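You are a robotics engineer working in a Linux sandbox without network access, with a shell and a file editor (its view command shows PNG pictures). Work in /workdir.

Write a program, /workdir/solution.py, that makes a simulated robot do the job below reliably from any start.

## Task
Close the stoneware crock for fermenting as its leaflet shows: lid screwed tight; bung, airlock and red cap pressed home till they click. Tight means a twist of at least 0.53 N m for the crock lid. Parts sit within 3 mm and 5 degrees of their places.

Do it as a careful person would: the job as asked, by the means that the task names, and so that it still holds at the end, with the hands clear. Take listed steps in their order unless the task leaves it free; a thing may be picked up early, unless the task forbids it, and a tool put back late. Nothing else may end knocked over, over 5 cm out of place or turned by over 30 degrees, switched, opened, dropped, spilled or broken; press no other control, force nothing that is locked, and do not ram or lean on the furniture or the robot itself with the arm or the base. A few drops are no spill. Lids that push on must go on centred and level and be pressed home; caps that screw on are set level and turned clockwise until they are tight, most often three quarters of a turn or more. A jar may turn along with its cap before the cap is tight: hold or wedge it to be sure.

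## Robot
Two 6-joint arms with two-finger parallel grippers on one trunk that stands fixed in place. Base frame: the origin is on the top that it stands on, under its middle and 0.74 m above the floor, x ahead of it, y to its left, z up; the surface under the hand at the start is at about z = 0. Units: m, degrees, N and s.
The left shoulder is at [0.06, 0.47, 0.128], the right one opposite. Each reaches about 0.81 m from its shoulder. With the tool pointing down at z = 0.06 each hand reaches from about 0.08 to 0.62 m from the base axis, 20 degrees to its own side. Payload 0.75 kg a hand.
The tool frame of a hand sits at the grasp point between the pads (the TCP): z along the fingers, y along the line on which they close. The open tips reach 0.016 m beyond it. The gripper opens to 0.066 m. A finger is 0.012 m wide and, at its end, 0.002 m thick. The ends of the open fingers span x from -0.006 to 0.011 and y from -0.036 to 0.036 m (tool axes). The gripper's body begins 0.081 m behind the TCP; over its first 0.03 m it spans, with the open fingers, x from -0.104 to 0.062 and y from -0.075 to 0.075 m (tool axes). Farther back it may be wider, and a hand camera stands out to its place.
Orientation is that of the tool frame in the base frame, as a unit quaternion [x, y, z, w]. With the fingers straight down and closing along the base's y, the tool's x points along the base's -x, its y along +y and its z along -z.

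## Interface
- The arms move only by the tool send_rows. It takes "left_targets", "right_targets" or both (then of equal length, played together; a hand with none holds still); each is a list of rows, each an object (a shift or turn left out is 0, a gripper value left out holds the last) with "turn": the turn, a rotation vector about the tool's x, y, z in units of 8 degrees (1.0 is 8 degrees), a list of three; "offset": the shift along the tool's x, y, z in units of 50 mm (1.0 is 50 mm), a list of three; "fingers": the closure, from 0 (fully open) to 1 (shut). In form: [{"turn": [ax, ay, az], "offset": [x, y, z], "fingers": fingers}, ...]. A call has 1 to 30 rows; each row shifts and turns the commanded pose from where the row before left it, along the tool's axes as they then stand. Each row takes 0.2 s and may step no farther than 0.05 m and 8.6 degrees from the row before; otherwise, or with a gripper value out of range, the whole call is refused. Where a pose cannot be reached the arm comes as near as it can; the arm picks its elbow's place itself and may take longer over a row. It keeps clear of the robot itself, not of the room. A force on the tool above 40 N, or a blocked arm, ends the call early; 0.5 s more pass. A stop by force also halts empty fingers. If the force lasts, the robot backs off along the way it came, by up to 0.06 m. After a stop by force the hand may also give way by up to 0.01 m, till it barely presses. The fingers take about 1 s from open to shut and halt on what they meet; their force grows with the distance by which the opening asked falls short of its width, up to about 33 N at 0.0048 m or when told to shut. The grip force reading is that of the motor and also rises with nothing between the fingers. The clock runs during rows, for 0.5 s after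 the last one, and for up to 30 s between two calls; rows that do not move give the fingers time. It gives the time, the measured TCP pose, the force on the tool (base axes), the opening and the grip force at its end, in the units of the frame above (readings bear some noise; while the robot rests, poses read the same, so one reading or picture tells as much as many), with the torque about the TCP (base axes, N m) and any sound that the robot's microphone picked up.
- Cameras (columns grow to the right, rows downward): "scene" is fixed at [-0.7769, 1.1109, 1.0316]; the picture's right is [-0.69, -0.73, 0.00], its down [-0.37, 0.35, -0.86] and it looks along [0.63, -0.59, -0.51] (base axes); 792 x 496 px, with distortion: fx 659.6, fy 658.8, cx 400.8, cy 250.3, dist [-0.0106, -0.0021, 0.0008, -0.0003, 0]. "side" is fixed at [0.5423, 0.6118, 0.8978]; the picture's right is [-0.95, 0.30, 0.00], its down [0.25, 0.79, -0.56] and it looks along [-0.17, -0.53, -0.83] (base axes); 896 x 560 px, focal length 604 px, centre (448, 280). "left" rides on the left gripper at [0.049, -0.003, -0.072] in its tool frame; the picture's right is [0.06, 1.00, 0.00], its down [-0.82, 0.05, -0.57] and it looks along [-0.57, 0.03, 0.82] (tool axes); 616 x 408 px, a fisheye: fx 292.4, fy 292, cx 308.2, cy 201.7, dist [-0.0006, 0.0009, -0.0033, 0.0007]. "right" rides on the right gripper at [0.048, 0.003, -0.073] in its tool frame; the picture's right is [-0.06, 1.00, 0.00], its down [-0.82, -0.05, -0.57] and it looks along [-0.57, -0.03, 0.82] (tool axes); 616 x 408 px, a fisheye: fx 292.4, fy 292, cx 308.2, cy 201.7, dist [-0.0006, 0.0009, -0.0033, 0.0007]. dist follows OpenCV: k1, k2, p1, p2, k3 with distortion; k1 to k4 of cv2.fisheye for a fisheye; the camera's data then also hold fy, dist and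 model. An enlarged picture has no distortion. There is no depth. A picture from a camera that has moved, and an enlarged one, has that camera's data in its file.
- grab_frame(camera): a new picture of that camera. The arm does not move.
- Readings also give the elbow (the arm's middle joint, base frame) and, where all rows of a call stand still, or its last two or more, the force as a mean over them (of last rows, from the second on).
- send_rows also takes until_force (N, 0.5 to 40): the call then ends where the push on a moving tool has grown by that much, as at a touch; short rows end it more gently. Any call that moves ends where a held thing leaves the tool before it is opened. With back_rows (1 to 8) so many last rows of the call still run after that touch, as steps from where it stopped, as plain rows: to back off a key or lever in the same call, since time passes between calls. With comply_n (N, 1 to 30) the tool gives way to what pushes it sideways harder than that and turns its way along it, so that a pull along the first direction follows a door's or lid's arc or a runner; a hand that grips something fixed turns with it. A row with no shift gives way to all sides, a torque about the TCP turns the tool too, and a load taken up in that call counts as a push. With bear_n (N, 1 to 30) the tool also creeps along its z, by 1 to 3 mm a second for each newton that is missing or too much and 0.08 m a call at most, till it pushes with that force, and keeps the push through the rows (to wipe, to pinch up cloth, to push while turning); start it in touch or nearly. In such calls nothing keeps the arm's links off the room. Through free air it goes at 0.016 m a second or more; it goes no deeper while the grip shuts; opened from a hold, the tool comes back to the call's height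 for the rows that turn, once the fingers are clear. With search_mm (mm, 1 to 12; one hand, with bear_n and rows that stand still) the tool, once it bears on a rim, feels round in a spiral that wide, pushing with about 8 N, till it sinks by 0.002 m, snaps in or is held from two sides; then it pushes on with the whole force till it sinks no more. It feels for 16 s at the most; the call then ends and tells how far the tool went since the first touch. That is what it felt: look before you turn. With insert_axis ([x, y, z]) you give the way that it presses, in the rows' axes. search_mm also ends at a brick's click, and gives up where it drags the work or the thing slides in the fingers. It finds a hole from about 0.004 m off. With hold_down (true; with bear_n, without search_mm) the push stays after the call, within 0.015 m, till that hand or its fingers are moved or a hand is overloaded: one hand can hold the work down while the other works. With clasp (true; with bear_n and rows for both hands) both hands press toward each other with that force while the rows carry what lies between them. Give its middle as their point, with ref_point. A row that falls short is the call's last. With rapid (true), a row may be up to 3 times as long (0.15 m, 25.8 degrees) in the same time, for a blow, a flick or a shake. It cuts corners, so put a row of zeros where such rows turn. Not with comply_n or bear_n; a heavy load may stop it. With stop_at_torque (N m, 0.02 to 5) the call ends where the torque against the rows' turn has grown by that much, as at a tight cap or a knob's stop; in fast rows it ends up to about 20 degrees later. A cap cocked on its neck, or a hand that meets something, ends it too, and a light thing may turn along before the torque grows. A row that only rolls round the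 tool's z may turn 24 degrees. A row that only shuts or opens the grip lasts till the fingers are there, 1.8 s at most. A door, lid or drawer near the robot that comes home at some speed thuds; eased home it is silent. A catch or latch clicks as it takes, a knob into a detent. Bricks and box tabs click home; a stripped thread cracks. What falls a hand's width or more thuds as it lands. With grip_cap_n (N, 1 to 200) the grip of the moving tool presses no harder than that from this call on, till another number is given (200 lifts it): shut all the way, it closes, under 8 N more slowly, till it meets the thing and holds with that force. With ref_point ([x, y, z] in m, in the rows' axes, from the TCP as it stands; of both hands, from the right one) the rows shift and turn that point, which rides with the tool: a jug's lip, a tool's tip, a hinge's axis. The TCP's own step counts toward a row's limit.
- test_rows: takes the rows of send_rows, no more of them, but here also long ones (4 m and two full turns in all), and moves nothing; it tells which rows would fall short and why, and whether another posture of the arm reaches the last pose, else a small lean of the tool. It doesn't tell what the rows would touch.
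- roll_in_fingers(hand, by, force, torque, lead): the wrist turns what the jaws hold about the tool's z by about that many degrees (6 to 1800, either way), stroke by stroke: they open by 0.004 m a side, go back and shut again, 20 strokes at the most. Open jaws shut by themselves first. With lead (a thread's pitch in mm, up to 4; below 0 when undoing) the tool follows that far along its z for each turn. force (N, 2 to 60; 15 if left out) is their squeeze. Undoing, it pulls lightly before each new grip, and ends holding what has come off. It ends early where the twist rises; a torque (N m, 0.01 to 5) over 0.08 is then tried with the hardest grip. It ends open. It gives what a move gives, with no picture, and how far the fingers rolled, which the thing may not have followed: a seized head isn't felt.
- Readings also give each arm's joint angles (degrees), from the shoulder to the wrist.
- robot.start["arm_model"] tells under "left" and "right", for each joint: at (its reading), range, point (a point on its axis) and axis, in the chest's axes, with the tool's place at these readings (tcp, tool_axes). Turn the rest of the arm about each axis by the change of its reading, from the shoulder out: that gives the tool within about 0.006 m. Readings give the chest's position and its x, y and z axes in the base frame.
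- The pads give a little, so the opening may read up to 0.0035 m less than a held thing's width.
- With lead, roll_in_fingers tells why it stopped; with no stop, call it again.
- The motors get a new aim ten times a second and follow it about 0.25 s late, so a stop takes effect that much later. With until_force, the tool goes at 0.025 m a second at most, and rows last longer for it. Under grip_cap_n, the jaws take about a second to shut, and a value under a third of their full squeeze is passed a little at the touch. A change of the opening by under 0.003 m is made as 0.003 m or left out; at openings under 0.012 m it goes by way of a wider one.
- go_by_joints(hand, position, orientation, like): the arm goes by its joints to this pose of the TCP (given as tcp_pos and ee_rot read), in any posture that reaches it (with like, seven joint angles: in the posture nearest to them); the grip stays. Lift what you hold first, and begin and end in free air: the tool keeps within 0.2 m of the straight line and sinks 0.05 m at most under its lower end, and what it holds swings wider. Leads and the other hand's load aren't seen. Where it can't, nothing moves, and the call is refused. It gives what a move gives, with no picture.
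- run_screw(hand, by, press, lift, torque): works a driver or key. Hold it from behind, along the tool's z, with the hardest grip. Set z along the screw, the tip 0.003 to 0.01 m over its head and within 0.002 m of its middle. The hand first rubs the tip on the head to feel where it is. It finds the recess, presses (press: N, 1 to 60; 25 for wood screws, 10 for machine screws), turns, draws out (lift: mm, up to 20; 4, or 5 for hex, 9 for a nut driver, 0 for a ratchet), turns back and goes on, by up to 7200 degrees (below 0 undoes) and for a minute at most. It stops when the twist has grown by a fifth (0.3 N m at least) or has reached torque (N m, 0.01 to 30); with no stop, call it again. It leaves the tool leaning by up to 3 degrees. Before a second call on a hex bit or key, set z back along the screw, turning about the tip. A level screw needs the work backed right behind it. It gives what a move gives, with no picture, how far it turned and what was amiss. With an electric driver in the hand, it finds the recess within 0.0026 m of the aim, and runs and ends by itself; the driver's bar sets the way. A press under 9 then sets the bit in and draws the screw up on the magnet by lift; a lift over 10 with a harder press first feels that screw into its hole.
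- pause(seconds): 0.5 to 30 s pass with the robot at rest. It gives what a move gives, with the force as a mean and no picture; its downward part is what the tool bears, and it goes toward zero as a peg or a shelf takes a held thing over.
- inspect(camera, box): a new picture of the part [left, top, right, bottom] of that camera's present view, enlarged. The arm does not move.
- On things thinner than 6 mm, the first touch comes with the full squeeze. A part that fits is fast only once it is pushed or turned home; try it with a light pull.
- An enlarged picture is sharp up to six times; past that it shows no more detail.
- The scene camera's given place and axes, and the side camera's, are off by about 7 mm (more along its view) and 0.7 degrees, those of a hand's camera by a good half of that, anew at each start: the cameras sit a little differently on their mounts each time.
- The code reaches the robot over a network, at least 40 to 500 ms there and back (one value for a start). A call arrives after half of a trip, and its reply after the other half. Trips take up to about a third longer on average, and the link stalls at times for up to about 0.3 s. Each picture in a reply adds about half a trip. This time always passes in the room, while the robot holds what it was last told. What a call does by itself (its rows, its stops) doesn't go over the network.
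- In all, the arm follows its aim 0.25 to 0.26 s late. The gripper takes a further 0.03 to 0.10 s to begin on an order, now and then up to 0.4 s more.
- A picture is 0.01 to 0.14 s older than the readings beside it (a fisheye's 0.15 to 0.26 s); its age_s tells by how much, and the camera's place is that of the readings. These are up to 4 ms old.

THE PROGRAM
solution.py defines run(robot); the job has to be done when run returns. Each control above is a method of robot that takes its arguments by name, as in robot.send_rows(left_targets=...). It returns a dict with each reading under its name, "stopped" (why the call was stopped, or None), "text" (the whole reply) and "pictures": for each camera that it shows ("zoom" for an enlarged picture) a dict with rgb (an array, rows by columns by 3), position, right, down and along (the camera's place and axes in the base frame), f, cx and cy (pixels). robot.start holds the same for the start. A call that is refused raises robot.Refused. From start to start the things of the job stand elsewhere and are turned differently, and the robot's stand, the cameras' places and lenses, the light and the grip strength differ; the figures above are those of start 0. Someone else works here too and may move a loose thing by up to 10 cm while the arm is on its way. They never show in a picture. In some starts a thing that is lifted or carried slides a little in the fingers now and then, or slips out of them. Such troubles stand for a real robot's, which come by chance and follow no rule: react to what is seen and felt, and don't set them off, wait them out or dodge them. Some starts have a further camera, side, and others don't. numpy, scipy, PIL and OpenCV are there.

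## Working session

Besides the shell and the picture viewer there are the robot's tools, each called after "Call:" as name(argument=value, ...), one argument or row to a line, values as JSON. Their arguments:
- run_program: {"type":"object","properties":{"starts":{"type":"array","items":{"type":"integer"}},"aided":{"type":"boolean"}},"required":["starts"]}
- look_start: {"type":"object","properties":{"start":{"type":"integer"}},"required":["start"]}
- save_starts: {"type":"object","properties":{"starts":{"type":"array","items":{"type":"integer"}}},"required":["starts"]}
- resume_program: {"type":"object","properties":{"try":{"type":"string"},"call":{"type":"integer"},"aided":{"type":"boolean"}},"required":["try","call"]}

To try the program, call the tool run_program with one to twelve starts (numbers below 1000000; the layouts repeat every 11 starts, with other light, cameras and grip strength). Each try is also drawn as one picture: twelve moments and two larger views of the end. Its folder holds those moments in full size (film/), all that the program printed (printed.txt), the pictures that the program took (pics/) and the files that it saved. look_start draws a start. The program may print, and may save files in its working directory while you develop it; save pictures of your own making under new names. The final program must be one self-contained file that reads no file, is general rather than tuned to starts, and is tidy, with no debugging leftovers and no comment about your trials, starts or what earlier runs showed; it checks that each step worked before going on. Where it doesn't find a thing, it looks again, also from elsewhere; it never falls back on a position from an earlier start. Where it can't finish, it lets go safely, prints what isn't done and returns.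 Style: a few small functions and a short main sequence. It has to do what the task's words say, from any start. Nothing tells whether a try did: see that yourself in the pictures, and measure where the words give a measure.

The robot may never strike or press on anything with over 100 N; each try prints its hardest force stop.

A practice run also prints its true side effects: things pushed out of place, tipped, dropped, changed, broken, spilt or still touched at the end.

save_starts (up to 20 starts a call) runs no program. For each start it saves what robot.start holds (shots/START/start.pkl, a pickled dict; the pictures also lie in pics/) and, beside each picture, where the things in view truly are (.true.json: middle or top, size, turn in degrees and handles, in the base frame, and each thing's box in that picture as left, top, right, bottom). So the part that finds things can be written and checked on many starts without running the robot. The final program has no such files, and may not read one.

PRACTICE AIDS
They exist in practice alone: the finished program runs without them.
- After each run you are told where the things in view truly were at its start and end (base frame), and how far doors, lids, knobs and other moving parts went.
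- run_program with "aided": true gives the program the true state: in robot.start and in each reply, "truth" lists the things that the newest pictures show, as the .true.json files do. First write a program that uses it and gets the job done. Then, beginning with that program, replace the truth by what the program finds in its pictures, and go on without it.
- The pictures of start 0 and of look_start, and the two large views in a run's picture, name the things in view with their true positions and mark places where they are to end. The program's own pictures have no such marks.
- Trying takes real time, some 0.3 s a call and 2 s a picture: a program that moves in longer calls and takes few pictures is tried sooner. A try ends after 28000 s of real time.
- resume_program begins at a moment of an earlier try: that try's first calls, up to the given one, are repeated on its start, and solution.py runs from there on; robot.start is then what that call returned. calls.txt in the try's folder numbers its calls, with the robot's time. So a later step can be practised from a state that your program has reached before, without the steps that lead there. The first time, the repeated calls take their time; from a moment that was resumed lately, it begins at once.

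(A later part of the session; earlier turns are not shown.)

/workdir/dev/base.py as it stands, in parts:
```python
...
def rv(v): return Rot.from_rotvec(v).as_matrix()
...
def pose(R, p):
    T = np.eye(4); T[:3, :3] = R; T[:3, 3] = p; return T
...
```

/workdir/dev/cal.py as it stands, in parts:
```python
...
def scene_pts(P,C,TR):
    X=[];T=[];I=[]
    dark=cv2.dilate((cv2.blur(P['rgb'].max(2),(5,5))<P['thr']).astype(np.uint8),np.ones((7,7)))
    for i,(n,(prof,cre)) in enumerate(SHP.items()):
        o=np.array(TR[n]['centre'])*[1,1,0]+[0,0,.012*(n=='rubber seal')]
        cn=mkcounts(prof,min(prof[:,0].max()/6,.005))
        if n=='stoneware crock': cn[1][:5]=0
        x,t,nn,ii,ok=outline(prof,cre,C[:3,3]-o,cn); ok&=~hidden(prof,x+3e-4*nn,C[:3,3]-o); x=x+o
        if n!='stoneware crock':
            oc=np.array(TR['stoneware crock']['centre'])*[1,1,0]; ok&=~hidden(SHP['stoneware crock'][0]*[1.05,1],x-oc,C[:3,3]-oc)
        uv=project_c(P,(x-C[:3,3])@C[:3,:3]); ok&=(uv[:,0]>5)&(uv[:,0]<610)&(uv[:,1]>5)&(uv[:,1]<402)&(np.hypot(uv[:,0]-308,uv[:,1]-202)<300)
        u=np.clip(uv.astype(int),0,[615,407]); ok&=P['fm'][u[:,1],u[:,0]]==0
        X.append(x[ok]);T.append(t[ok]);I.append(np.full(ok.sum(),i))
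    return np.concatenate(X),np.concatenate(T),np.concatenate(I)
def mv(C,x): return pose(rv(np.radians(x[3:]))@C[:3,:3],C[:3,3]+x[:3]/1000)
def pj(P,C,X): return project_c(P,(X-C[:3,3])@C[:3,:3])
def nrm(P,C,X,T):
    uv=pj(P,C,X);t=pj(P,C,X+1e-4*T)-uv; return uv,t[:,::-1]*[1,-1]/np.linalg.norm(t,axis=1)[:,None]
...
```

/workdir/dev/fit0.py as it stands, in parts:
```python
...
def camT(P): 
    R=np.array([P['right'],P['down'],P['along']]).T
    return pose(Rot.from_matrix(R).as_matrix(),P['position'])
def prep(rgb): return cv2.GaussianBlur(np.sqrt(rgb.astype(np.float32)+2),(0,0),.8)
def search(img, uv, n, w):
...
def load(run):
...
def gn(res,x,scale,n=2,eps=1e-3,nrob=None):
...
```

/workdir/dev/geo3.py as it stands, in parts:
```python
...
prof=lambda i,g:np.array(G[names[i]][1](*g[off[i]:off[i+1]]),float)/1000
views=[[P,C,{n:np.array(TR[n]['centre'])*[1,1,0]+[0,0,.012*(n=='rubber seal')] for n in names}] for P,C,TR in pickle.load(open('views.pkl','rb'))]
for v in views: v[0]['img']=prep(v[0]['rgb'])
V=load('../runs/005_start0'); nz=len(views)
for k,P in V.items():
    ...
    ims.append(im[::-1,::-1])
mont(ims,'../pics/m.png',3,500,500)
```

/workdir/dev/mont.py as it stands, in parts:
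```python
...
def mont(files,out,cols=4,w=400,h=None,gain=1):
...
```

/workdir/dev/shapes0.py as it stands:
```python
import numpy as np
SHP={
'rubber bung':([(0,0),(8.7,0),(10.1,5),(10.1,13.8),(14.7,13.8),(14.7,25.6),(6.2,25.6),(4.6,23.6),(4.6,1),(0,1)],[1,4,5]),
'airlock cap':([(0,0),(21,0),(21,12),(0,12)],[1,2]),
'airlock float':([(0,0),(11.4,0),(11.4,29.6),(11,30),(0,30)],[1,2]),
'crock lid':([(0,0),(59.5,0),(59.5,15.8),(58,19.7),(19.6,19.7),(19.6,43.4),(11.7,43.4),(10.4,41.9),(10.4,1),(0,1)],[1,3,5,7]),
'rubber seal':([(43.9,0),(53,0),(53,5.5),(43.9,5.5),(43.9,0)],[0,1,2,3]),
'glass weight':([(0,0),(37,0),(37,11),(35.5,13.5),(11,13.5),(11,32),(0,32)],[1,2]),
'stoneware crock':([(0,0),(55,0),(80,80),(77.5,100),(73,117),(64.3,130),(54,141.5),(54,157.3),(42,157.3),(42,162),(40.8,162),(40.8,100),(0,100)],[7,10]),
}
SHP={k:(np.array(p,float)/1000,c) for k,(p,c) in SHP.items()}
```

View /workdir/pics/m.png

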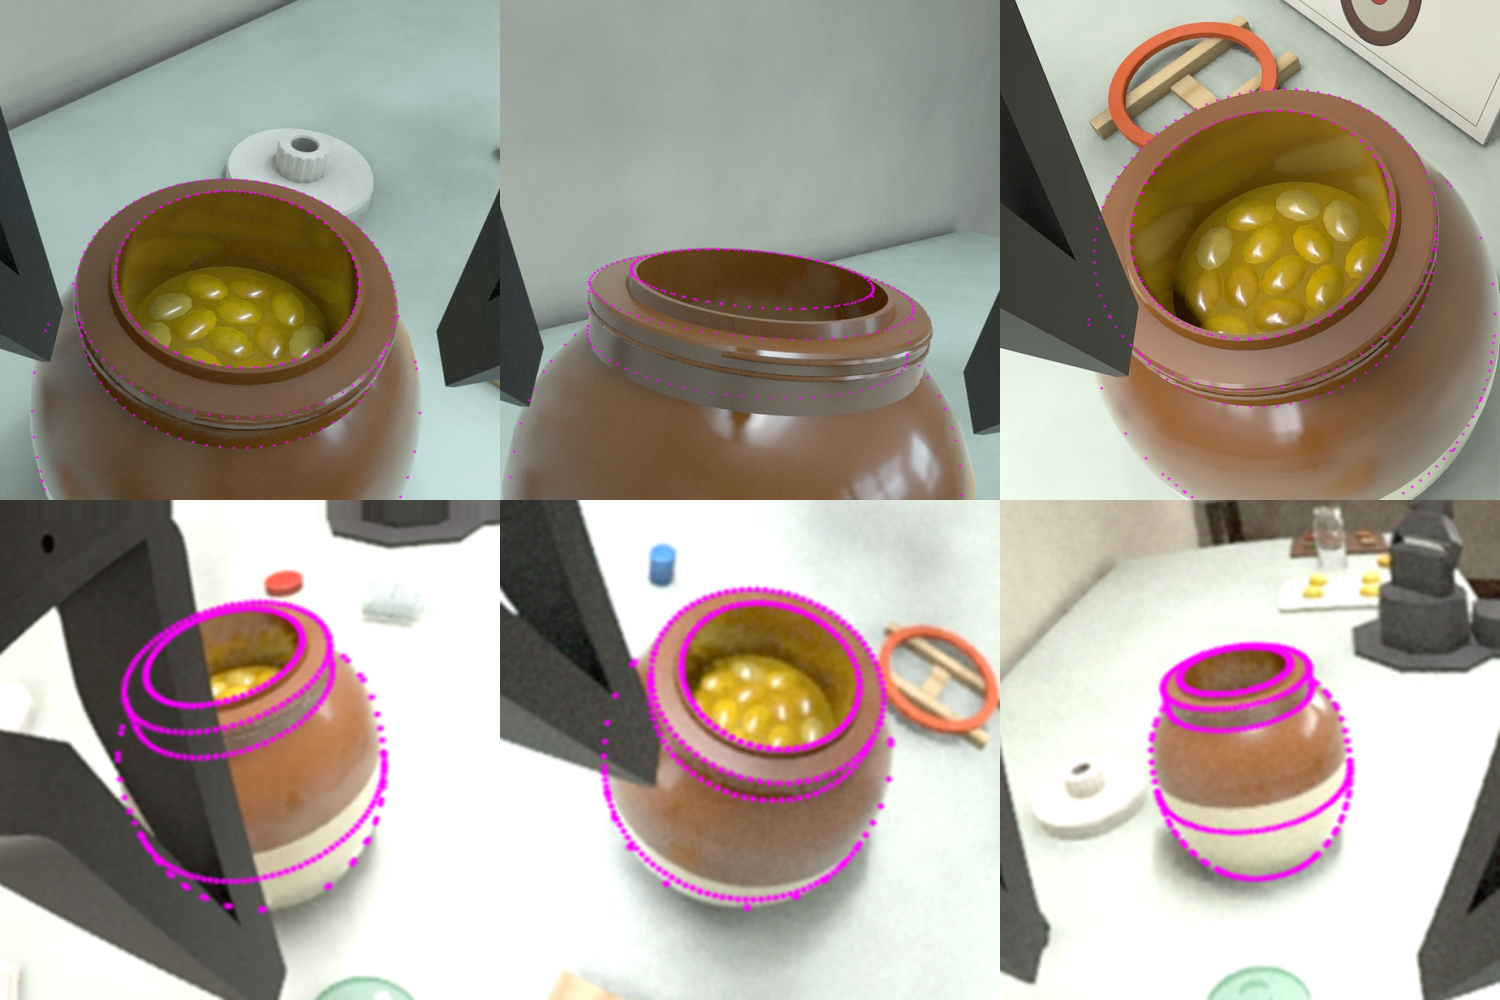

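```bash
cd /workdir/dev; cat > geo4.py <<'E'
from cal import *
V=load('../runs/005_start0')
def circ(r,z,a): return np.c_[r*np.cos(a),r*np.sin(a),z+0*a]/1000, np.c_[-np.sin(a),np.cos(a),0*a]
clicks={'crock1z':[(616-(1210-950)/1.542,616-(250+128/1.542)),(616-(1690-950)/1.542,616-(250+190/1.542)),(616-(1400-950)/1.542,616-(250+88/1.542)),(616-(1500-950)/1.542,616-(250+222/1.542))]}
maps=[];ims=[]
r=np.arange(38,60,.05); z=np.arange(136,165,.05)
for k,w,d in (('crock0z',[2.4,-1.4,0],[-1.1,10.3,-9.7]),('crock1z',[3.6,-1,0],[-2.2,1.4,-15.8]),('crock2z',[1.4,-2.6,0],[7.4,5.3,6.1])):
    P=V[k]; o=np.array([.383,-.006,.081])+np.array(d)/1000; R=rv(np.radians(w)); O=pose(R,o-R@[0,0,.081]); C=np.linalg.inv(O)@camT(P)
    a=np.linspace(0,2*np.pi,200,endpoint=False); X,T=circ(41,161.5,a)
    if k in clicks:
        Xd=circ(41,161.5,np.linspace(0,6.2832,3000))[0]
        def res(x):
            uv=pj(P,mv(C,np.r_[x,0,0,0]),Xd); return np.r_[x*.01,[np.linalg.norm(uv-c,axis=1).min() for c in clicks[k]]]
        x=least_squares(res,[1,1,1.],diff_step=.05).x; C=mv(C,np.r_[x,0,0,0])
    for ww in (8,8,6,5,4,3,2,2,1.5,1.5):
        uv,n=nrm(P,C,X,T);s,G=search(P['img'],uv,n,ww);tg=uv+s[:,None]*n;wt=np.minimum(G/.2,1)
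        x,rr,H=gn(lambda x:np.r_[x/[30,30,30,1,1,1],((pj(P,mv(C,x),X)-tg)*n).sum(1)*wt],np.zeros(6),ww/4,1,nrob=6);C=mv(C,x)
    print(k,np.median(abs(s)),C[:3,3])
    az=np.arctan2(C[1,3],C[0,3]); RR,ZZ=np.meshgrid(r,z); acc=0
    for aa in az+np.linspace(-1.1,1.1,40):
        uv=pj(P,C,np.c_[RR.ravel()*np.cos(aa),RR.ravel()*np.sin(aa),ZZ.ravel()]/1000).reshape(*RR.shape,2).astype(np.float32)
        im=cv2.remap(P['img'],uv[...,0],uv[...,1],cv2.INTER_CUBIC); gy,gx=np.gradient(im,axis=(0,1)); acc=acc+np.sqrt((gx**2+gy**2).sum(2))
    maps.append(acc/np.percentile(acc,99))
    im=(255*np.clip(P['rgb'][:,:,::-1]/255*1.3,0,1)**.7).astype(np.uint8).copy()
    for rr_,zz_ in ((41,161.5),(42.8,161.5),(43.5,157),(54,157),(54.5,140)):
        for p in pj(P,C,circ(rr_,zz_,a[::2])[0]): cv2.circle(im,tuple(np.round(p*16).astype(int)),12,(255,0,255),-1,cv2.LINE_AA,4)
    ims.append(im[::-1,::-1])
m=(np.clip(np.stack(maps,-1),0,1)**1.3*255).astype(np.uint8)[::-1].copy()
for rr in range(40,60,2): cv2.putText(m,str(rr),(int((rr-38)/.05)-8,575),0,.4,(255,255,255)); m[::6,int((rr-38)/.05)]=255
for zz in range(138,165,2): cv2.putText(m,str(zz),(0,int((165-zz)/.05)+4),0,.4,(255,255,255)); m[int((165-zz)/.05),::6]=255
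mont([m,ims[1],ims[2]],'../pics/m.png',3,616,616)
views=pickle.load(open('views.pkl','rb')); zs=np.arange(60,110,.5); E=np.zeros(len(zs))
for P,C,TR in views:
    o=np.array(TR['stoneware crock']['centre'])*[1,1,0]; az=np.arctan2(C[1,3]-o[1],C[0,3]-o[0]); img=prep(P['rgb'])
    v=np.array([ndi.map_coordinates(img[...,1],pj(P,C,o+circ(79,zz,az+np.linspace(-.5,.5,9))[0])[:,::-1].T,order=1).mean() for zz in zs]); E+=np.gradient(v)
print('glaze',zs[E.argmin()])
E
python3 geo4.py
```

```text
crock0z 0.2632288187742233 [-0.07657717  0.11495185  0.30939123]
crock1z 0.05042675696313381 [-0.11338318  0.18161867  0.21886934]
crock2z 0.3001803755760193 [-0.04131627 -0.11628038  0.34813396]
glaze 92.0
```

View /workdir/pics/m.png

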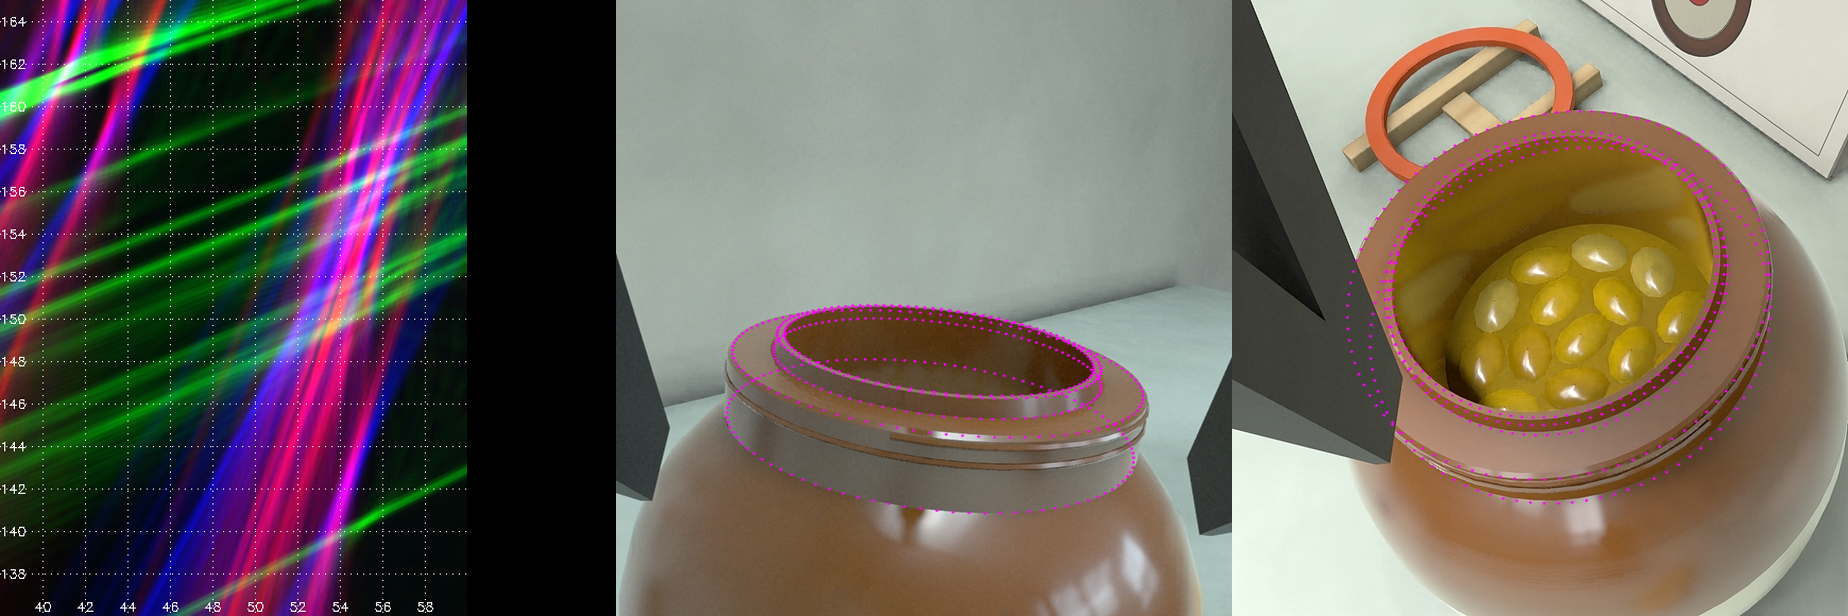

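```bash
cd /workdir; ls; ls dev runs shots; cat dev/base.py; cat dev/fit0.py
```

```text
dev
pics
runs
shots
solution.py
start0
dev:
base.py
cal.pkl
cal.py
cal2.py
cal3.py
e1.py
e2.py
e3.py
fing.pkl
fing.py
fit0.py
g.npy
geo.py
geo2.py
geo3.py
geo4.py
mont.py
shapes0.py
views.pkl

runs:
002_start2
003_start6
004_start0
005_start0
006_start1
006_start4
006_start8

shots:
0
1
10
11
12
13
14
15
16
17
18
19
2
3
4
5
6
7
8
9
import numpy as np, cv2, time, pickle
from scipy.spatial.transform import Rotation as Rot

def rv(v): return Rot.from_rotvec(v).as_matrix()
def logr(R): return Rot.from_matrix(R).as_rotvec()
def pose(R, p):
    T = np.eye(4); T[:3, :3] = R; T[:3, 3] = p; return T
SH = {'left': np.array([.06, .47, .128]), 'right': np.array([.06, -.47, .128])}
def tool(yaw, tilt):
    R0 = np.diag([-1., 1, -1])
    return rv([0, 0, np.radians(yaw)]) @ rv([0, -np.radians(tilt), 0]) @ R0
def azim(h, p): return np.degrees(np.arctan2(p[1] - SH[h][1], p[0] - SH[h][0]))
class Log:
    def __init__(s, robot):
        s.r = robot; s.log = []; s.last = dict(robot.start); s.n = 0
        s.log.append(('start', {}, s.strip(robot.start)))
    def strip(s, r):
        r = dict(r)
        if r.get('pictures'): r['pictures'] = {k: {a: b for a, b in p.items() if a != 'rgb'} for k, p in r['pictures'].items()}
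        return r
    def __call__(s, name, **kw):
        t = time.time(); r = getattr(s.r, name)(**kw); s.n += 1
        s.last.update(r); rr = s.strip(r); rr['n'] = s.n; rr['wall'] = time.time() - t
        s.log.append((name, kw, rr)); return r
    def save(s): pickle.dump(s.log, open('log.pkl', 'wb'))
    def T(s, h): return pose(Rot.from_quat(s.last[h + '_ee_rot']).as_matrix(), s.last[h + '_tcp_pos'])
def rows_between(A, B, step=.03, turn=7, fingers=None):
    w = logr(A[:3, :3].T @ B[:3, :3]); d = B[:3, 3] - A[:3, 3]
    n = int(max(1, np.ceil(np.linalg.norm(d) / step), np.ceil(np.degrees(np.linalg.norm(w)) / turn)))
    rows = []
    for i in range(n):
        R = A[:3, :3] @ rv(w * i / n)
        rows.append({'turn': (np.degrees(w) / n / 8).tolist(), 'offset': (R.T @ d / n / .05).tolist()})
        if fingers is not None: rows[-1]['fingers'] = fingers
    return rows
def project(P, X):
    Xc = (np.atleast_2d(X) - P['position']) @ np.array([P['right'], P['down'], P['along']]).T
    return project_c(P, Xc)
def project_c(P, Xc):
    fy = P.get('fy', P['f'])
    if P.get('model') == 'fisheye':
        r = np.hypot(Xc[:, 0], Xc[:, 1]) + 1e-12; th = np.arctan2(r, Xc[:, 2]); k = P['dist']
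        s = th * (1 + k[0] * th**2 + k[1] * th**4 + k[2] * th**6 + k[3] * th**8) / r
    else:
        s = 1 / Xc[:, 2]
    return np.c_[P['cx'] + P['f'] * Xc[:, 0] * s, P['cy'] + fy * Xc[:, 1] * s]
import sys; sys.path.insert(0,'/workdir/dev')
from base import *
from scipy.optimize import least_squares
from scipy import ndimage as ndi
def frame(p, axis):
    z = axis / np.linalg.norm(axis); x = np.cross([0.31, .95, .02] if abs(z[1]) < .8 else [1, 0, 0], z); x /= np.linalg.norm(x)
    return pose(np.c_[x, np.cross(z, x), z], p)
def hidden(prof, X, eye):
    d = eye - X; hit = np.zeros(len(X), bool)
    for (r0, z0), (r1, z1) in zip(prof[:-1], prof[1:]):
        if abs(z1 - z0) < 1e-6:
            t = (z0 - X[:, 2]) / (d[:, 2] + 1e-12); r = np.hypot(*(X[:, :2] + t[:, None] * d[:, :2]).T)
            hit |= (t > 0) & (t < 1) & ((r - r0) * (r - r1) <= 0); continue
        k = (r1 - r0) / (z1 - z0); u = r0 + k * (X[:, 2] - z0); v = k * d[:, 2]
        a = (d[:, :2]**2).sum(1) - v * v + 1e-15; b = (X[:, :2] * d[:, :2]).sum(1) - u * v; c = (X[:, :2]**2).sum(1) - u * u
        D = b * b - a * c; s = np.sqrt(np.maximum(D, 0))
        for t in ((-b - s) / a, (-b + s) / a):
            z = X[:, 2] + t * d[:, 2]
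            hit |= (D > 0) & (t > 0) & (t < 1) & ((z - z0) * (z - z1) <= 0)
    return hit
def outline(prof, creases, eye, counts, clear=False, spec=None):
    """returns points, tangents, visibility, ids; counts fixed so that it is differentiable"""
    prof=np.asarray(prof,float)
    seg = np.diff(prof, axis=0); nrm = np.c_[seg[:, 1], -seg[:, 0]]; nrm /= np.linalg.norm(nrm, axis=1)[:, None]+1e-12
    rho, az = np.hypot(*eye[:2]), np.arctan2(eye[1], eye[0])
    X, T, O, I, OK = [], [], [], [], []
    def add(r, z, a, t, n, i, ok=True):
        c, s = np.cos(a), np.sin(a); o = np.ones_like(c)
        X.append(np.c_[r * c, r * s, z * o]); O.append(np.c_[n[0] * c, n[0] * s, n[1] * o]); T.append(t); I.append(o * i); OK.append(o*ok>0)
    for i in creases:
        a = az + np.linspace(0, 2 * np.pi, counts[0][i], endpoint=False)
        add(*prof[i], a, np.c_[-np.sin(a), np.cos(a), 0 * a], nrm[i - 1] + nrm[i % len(nrm)], i)
    for i, (dr, dz) in enumerate(seg):
        if counts[1][i]==0: continue
        c = (prof[i, 0] + dr * (eye[2] - prof[i, 1]) / (dz+1e-12)) / rho
        u = (np.arange(counts[1][i]) + .5) / counts[1][i]
        for sg in (1, -1):
            a = az + sg * np.arccos(np.clip(c,-1,1)) + 0 * u
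            add(prof[i, 0] + u * dr, prof[i, 1] + u * dz, a, np.c_[dr * np.cos(a), dr * np.sin(a), dz + 0 * u]/np.hypot(dr,dz), nrm[i], 100+i, abs(c)<1)
    X, T, O, I, OK = map(np.concatenate, (X, T, O, I, OK))
    return X, T, O, I, OK
def mkcounts(prof, step):
    prof=np.asarray(prof,float); seg=np.diff(prof,axis=0)
    return [np.maximum(12,(2*np.pi*prof[:,0]/step).astype(int)), np.where(seg[:,1]>1e-4,np.maximum(1,(np.hypot(*seg.T)/step)).astype(int),0)]
def camT(P): 
    R=np.array([P['right'],P['down'],P['along']]).T
    return pose(Rot.from_matrix(R).as_matrix(),P['position'])
def prep(rgb): return cv2.GaussianBlur(np.sqrt(rgb.astype(np.float32)+2),(0,0),.8)
def search(img, uv, n, w):
    s = np.arange(-w - 1, w + 1.01, .5)
    t = n[:, ::-1] * [1, -1]
    acc=0
    for k in (-1.5,0,1.5):
        g = (uv + k*t)[:, None] + s[None, :, None] * n[:, None]
        acc = acc+cv2.remap(img, g[..., 0].astype(np.float32), g[..., 1].astype(np.float32), cv2.INTER_LINEAR, borderMode=cv2.BORDER_REPLICATE)/3
    G = np.linalg.norm(acc[:, 2:] - acc[:, :-2], axis=2); s = s[1:-1]
    pk=np.zeros_like(G); pk[:,1:-1]=np.where((G[:,1:-1]>=G[:,2:])&(G[:,1:-1]>=G[:,:-2]),G[:,1:-1],0)
    j = np.clip((np.sqrt(pk) * np.exp(-.5 * (s / w)**2*2)).argmax(1),1,len(s)-2); i = np.arange(len(G))
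    a, b, c = G[i, j - 1], G[i, j], G[i, j + 1]
    return s[j] + .5*np.clip(.5 * (a - c) / (a - 2 * b + c - 1e-9), -1, 1), pk[i,j]
def proj_model(P, M, prof, creases, counts, clear=False, vis=True):
    eye = -M[:3, :3].T @ M[:3, 3]
    X, T, O, I, OK = outline(prof, creases, eye, counts)
    f = lambda X: project_c(P, X @ M[:3, :3].T + M[:3, 3])
    uv = f(X)
    if not vis: return uv
    t = f(X + 1e-4 * T) - uv; n = t[:, ::-1] * [1, -1] / (np.linalg.norm(t, axis=1)[:, None]+1e-12)
    if not clear: OK &= ~hidden(np.asarray(prof), X + 2e-4 * O, eye)
    H, W = P['rgb'].shape[:2]
    OK &= (uv[:, 0] > 3) & (uv[:, 0] < W - 4) & (uv[:, 1] > 3) & (uv[:, 1] < H - 4)
    return uv, n, OK, I
def bump(M, x): return pose(M[:3, :3] @ rv([x[3], x[4], 0]), M[:3, 3] + x[:3])
def coarse(P, M, prof, creases, counts, clear, W=50):
    img=P['img']; gx=cv2.Sobel(img,cv2.CV_32F,1,0)/8; gy=cv2.Sobel(img,cv2.CV_32F,0,1)/8
    best=(-1,M)
    H,Wd=img.shape[:2]
    ang=np.arange(8)*np.pi/8
    D=np.stack([cv2.GaussianBlur(np.minimum(np.linalg.norm(gx*np.cos(a)+gy*np.sin(a),axis=2),.3),(0,0),1.5) for a in ang])
    D=D-.7*np.roll(D,4,0)
    D=np.pad(D,((0,0),(W,W),(W,W)))
    for sc in np.arange(.9,1.11,.015):
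        M2=M.copy(); M2[:3,3]*=sc
        uv,n,ok,I=proj_model(P,M2,prof,creases,counts,clear); uv=np.round(uv[ok]).astype(int); k=np.round(np.arctan2(n[ok,1],n[ok,0])/(np.pi/8)).astype(int)%8
        S=sum(D[kk,v:v+2*W+1,u:u+2*W+1] for (u,v),kk in zip(uv,k))/len(k)
        dv,du=np.unravel_index(S.argmax(),S.shape)
        if S.max()>best[0]:
            a=M2[:3,3]/np.linalg.norm(M2[:3,3]); b=M2[:3,3]+np.array([du-W,dv-W,0])/P['f']*M2[2,3]; b/=np.linalg.norm(b)
            best=(S.max(),pose(rv(np.cross(a,b)),0)@M2)
    return best[1]
def draw(P,M,prof,creases,counts,clear=False,im=None):
    if im is None: im=(255*np.clip(P['rgb'][:,:,::-1]/255*1.3,0,1)**.7).astype(np.uint8).copy()
    uv,n,ok,I=proj_model(P,M,prof,creases,counts,clear)
    for p in uv[ok]: cv2.circle(im,tuple(np.round(p*16).astype(int)),14,(255,0,255),-1,cv2.LINE_AA,4)
    return im
def load(run):
    log=pickle.load(open(run+'/log.pkl','rb')); V={}; last=dict(log[0][2])
    for name,kw,r in log:
        last.update(r)
        if 'tag' in r:
            k='z' if name=='inspect' else 'f'; P=dict(list(r['pictures'].values())[0]); P['rgb']=cv2.imread(f"{run}/{r['tag']}_{k}.png")[:,:,::-1]; P['img']=prep(P['rgb'])
            P['truth']={t['name']:t for t in r.get('truth',[])}; P['state']=dict(last); P['hand']=kw['camera']
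            V[r['tag']+k]=P
    return V
def gn(res,x,scale,n=2,eps=1e-3,nrob=None):
    x=np.array(x,float)
    for _ in range(n):
        r=res(x); J=np.array([(res(x+eps*e)-r)/eps for e in np.eye(len(x))]).T
        d=np.zeros(len(x))
        for _ in range(4):
            w=1/(1+((r+J@d)/scale)**2)
            if nrob is not None: w[:nrob]=1
            H=J.T@(J*w[:,None]); d=-np.linalg.solve(H+1e-9*np.eye(len(x)),J.T@(w*r))
        x=x+d
    return x,res(x),H
```

```bash
cd /workdir; cat dev/e3.py; cat dev/fing.py; cat dev/mont.py; cat dev/shapes0.py
```

```text
def run(robot):
    L = Log(robot)
    TR={t['name']:np.array(t['centre']) for t in robot.start['truth']}
    C={h:L.T(h) for h in SH}
    def go(h,B,fingers=None):
        rows = rows_between(C[h], B,step=.04,turn=8,fingers=fingers)+[{}]; C[h] = B
        r = L('send_rows', **{h+'_targets': rows})
        if r['stopped']: print(r['stopped'])
    def snap(h,tag,box=None):
        if box is None: P=L('grab_frame',camera=h)['pictures'][h]
        else: P=L('inspect',camera=h,box=box)['pictures']['zoom']
        L.log[-1][2]['tag']=tag
        cv2.imwrite(f"{tag}_{'f' if box is None else 'z'}.png",P['rgb'][:,:,::-1])
    rng=np.random.default_rng(1)
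    park={'left':pose(tool(-50,0),[.22,.33,.28]),'right':pose(tool(50,0),[.22,-.33,.28])}
    go('left',park['left'])
    for h,sg in (('right',-1),('left',1)):
        go(h,pose(tool(-sg*20,-10),[.33,sg*.42,.1]) if h=='right' else pose(tool(-60,-10),[.17,.3,.1]))
        for i,f in enumerate([0,.35,.7,1]):
            L('send_rows',**{h+'_targets':[{'fingers':f}]*4})
            snap(h,f'{h}fing{i}',[170,110,446,290])
        snap(h,f'{h}fing3')
        L('send_rows',**{h+'_targets':[{'fingers':0}]*2})
        go(h,park[h])
        for i in range(22):
            while 1:
                p=np.array([rng.uniform(.17,.4),sg*rng.uniform(.0,.35),rng.uniform(.25,.32)])
                tilt=rng.uniform(-25,45); az=azim(h,p)
                R=tool(az+rng.uniform(-25,25),tilt)@rv([rng.uniform(-.25,.25),0,rng.uniform(-1,1)*(1.3 if i%2 else .3)])
                w=p-.2*R[:,2]
                al=R@[-.57,0,.82]; g=p-al*p[2]/min(al[2],-.1)
                if .33<np.linalg.norm(w-SH[h])<.585 and np.linalg.norm(g-TR['stoneware crock']*[1,1,0])<.22 and w[0]>.12: break
            go(h,pose(R,p)); snap(h,f'{h}cal{i:02d}')
        go(h,park[h])
    go('left',pose(tool(-90,55),[.3,.12,.27]))
    go('right',pose(tool(90,0),[.3,-.06,.25]),.5)
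    snap('left','other0')
    go('right',pose(tool(0,0),[.3,-.06,.25]),.5)
    snap('left','other1')
    L.save()
from fit0 import *
from mont import mont
D=[];mounts={}
def nominal(d,P,h):
    T=pose(Rot.from_quat(d[h+'_ee_rot']).as_matrix(),d[h+'_tcp_pos']); return np.linalg.inv(T)@camT(P)
allM={'left':[],'right':[]}
for s in range(20):
    d=pickle.load(open(f'../shots/{s}/start.pkl','rb'))
    for h in SH:
        P=d['pictures'][h]; P['img']=prep(P['rgb']); D.append(((s,h),P,.066)); allM[h].append(nominal(d,P,h))
NM={h:pose(Rot.from_matrix([m[:3,:3] for m in allM[h]]).mean().as_matrix(),np.mean([m[:3,3] for m in allM[h]],0)) for h in SH}
for h in SH: print(h,np.round(NM[h][:3,3]*1000,2),np.round(np.degrees(logr(NM[h][:3,:3])),2))
for s in (1,4,8):
    V=load(f'../runs/006_start{s}')
    for k,P in V.items():
        if 'fing' in k and k[-1]=='z' and '3' not in k: D.append(((s,P['hand']),P,P['state'][P['hand']+'_opening']))
        if 0: print(k,P['state'][P['hand']+'_opening'],P['f'])
    if 0: print(np.round([nominal(P['state'],P,'right')[:3,3]*1000 for k,P in V.items() if 'rightcal0' in k],1))
keys=sorted(set(k for k,_,_ in D))
g0=np.array([5,0,16, 5,2,16, -4,0,16, -8,1,-14, 12,16,-14.])
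def pts(g,op):
    C,B,Dd,E,A=g.reshape(5,3)/1000; X=[];T=[]
    for sg in (1,-1):
        for a,b,n in ((C,Dd,8),(Dd,E,14),(B,A,12),(C,B,2)):
            u=(np.arange(n)+.7)/(n+.4); X.append((a+u[:,None]*(b-a)+[0,op/2,0])*[1,sg,1]); T.append(np.tile((b-a)*[1,sg,1],(n,1)))
    return np.concatenate(X),np.concatenate(T)
def pr(P,h,m,X):
    M=NM[h]; R=M[:3,:3]@rv(np.radians(m[3:])); return project_c(P,(X-M[:3,3]-m[:3]/1000)@R)
g=g0.copy(); ms={k:np.zeros(6) for k in keys}
for k,P,op in D[:40]:
    X,T=pts(g,op); best=0
    grey=P['img'].mean(2)
    for dx in np.arange(-8,9,1.):
      for dy in np.arange(-6,7,1.):
        for dz in (-4,-2,0,2,4):
          m=np.array([dx,dy,dz,0,0,0]); uv=pr(P,k[1],m,X); t=pr(P,k[1],m,X+T*.01)-uv; n=t[:,::-1]*[1,-1]/np.linalg.norm(t,axis=1)[:,None]
          f=lambda q:ndi.map_coordinates(grey,q[:,::-1].T,order=1)
          a,b=f(uv+2.5*n),f(uv-2.5*n); sc=np.mean(np.minimum(abs(a-b),4)*(np.minimum(a,b)<8))
          if sc>best: best=sc; ms[k]=m
for it,w in enumerate([5,5,5,5,4,4,4,3,3,2,2,2,1.5,1.5]):
    obs=[]
    for k,P,op in D:
        X,T=pts(g,op); uv=pr(P,k[1],ms[k],X); t=pr(P,k[1],ms[k],X+T*.01)-uv; n=t[:,::-1]*[1,-1]/np.linalg.norm(t,axis=1)[:,None]
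        s,G=search(P['img'],uv,n,w*P['f']/292); obs.append((uv+s[:,None]*n,n,np.minimum(G/.6,1)**2/(P['f']/292)**.5))
    def res(y):
        g=y[:15]; out=[(g-g0)*.02,[g[1]*.0,(g[2]-g[5])*5,(g[0]-g[3])*5,(g[11]+14)*5,(g[14]+14)*5]]; M=dict(zip(keys,y[15:].reshape(-1,6)))
        out.append((y[15:].reshape(-1,6)/[2.2,2.2,2.2,.25,.25,.25]).ravel()*.15)
        for (k,P,op),(tg,n,wt) in zip(D,obs): out.append(((pr(P,k[1],M[k],pts(g,op)[0])-tg)*n).sum(1)*wt)
        return np.concatenate(out)
    xx,rr,_=gn(res,np.r_[g,np.concatenate([ms[k] for k in keys])],w/4,1,nrob=20+6*len(keys))
    g=xx[:15]; ms=dict(zip(keys,xx[15:].reshape(-1,6)))
print(np.round(g.reshape(5,3),2),np.median(abs(rr)))
A=np.array(list(ms.values())); print(A.mean(0).round(2),A.std(0).round(2)); print(np.round(A[:10],1))
pickle.dump((NM,ms,g),open('fing.pkl','wb'))
ims=[]
for k,P,op in D[40:43]:
    im=(255*np.clip(P['rgb'][:,:,::-1]/255*1.3,0,1)**.6).astype(np.uint8).copy()
    for p in pr(P,k[1],ms[k],pts(g,op)[0]): cv2.circle(im,tuple(np.round(p*16).astype(int)),20,(255,0,255),-1,cv2.LINE_AA,4)
    ims.append(im[130:450])
mont(ims,'../pics/m.png',3,616,320)
import sys,cv2,numpy as np,os
def mont(files,out,cols=4,w=400,h=None,gain=1):
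    ims=[]
    for f in files:
        im=cv2.imread(f) if isinstance(f,str) else f
        hh=h or w
        s=min(w/im.shape[1],hh/im.shape[0]); im=cv2.resize(im,None,fx=s,fy=s,interpolation=cv2.INTER_AREA if s<1 else cv2.INTER_CUBIC)
        c=np.zeros((hh,w,3),np.uint8); c[:im.shape[0],:im.shape[1]]=np.clip(im[:hh,:w]*float(gain),0,255)
        if isinstance(f,str): cv2.putText(c,os.path.basename(f)[:-4],(3,14),0,.5,(0,255,255),1)
        ims.append(c)
    while len(ims)%cols: ims.append(np.zeros_like(ims[0]))
    cv2.imwrite(out,np.vstack([np.hstack(ims[i:i+cols]) for i in range(0,len(ims),cols)]))
if __name__=='__main__':
    mont(sys.argv[4:],'/workdir/pics/m.png',int(sys.argv[1]),int(sys.argv[2]),int(sys.argv[3]))
def scatter(series,title,ylim=None,w=300,h=220,line=False):
    im=np.full((h,w,3),255,np.uint8); xs=np.concatenate([s[0] for s in series]); ys=np.concatenate([s[1] for s in series])
    x0,x1=xs.min(),xs.max()+1e-9; y0,y1=ylim or (ys.min(),ys.max()+1e-9)
    f=lambda x,y:(int(8+(x-x0)/(x1-x0)*(w-16)),int(h-14-(y-y0)/(y1-y0)*(h-30)))
    cv2.line(im,f(x0,0),f(x1,0),(200,200,200)); cv2.line(im,f(0,y0),f(0,y1),(200,200,200)); cv2.rectangle(im,(0,0),(w-1,h-1),(0,0,0))
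    for (X,Y),c in zip(series,[(255,0,0),(0,0,255),(0,160,0),(200,0,200),(0,160,220),(0,0,0),(160,160,0)]*3):
        for x,y in zip(X,Y): cv2.circle(im,f(x,y),2,c,-1)
        if line: cv2.polylines(im,[np.array([f(x,y) for x,y in zip(X,Y)])],False,c)
    cv2.putText(im,f'{title} x {x0:.3g}..{x1:.3g} y {y0:.3g}..{y1:.3g}',(3,12),0,.38,(0,0,0)); return im
import numpy as np
SHP={
'rubber bung':([(0,0),(8.7,0),(10.1,5),(10.1,13.8),(14.7,13.8),(14.7,25.6),(6.2,25.6),(4.6,23.6),(4.6,1),(0,1)],[1,4,5]),
'airlock cap':([(0,0),(21,0),(21,12),(0,12)],[1,2]),
'airlock float':([(0,0),(11.4,0),(11.4,29.6),(11,30),(0,30)],[1,2]),
'crock lid':([(0,0),(59.5,0),(59.5,15.8),(58,19.7),(19.6,19.7),(19.6,43.4),(11.7,43.4),(10.4,41.9),(10.4,1),(0,1)],[1,3,5,7]),
'rubber seal':([(43.9,0),(53,0),(53,5.5),(43.9,5.5),(43.9,0)],[0,1,2,3]),
'glass weight':([(0,0),(37,0),(37,11),(35.5,13.5),(11,13.5),(11,32),(0,32)],[1,2]),
'stoneware crock':([(0,0),(55,0),(80,80),(77.5,100),(73,117),(64.3,130),(54,141.5),(54,157.3),(42,157.3),(42,162),(40.8,162),(40.8,100),(0,100)],[7,10]),
}
SHP={k:(np.array(p,float)/1000,c) for k,(p,c) in SHP.items()}
```

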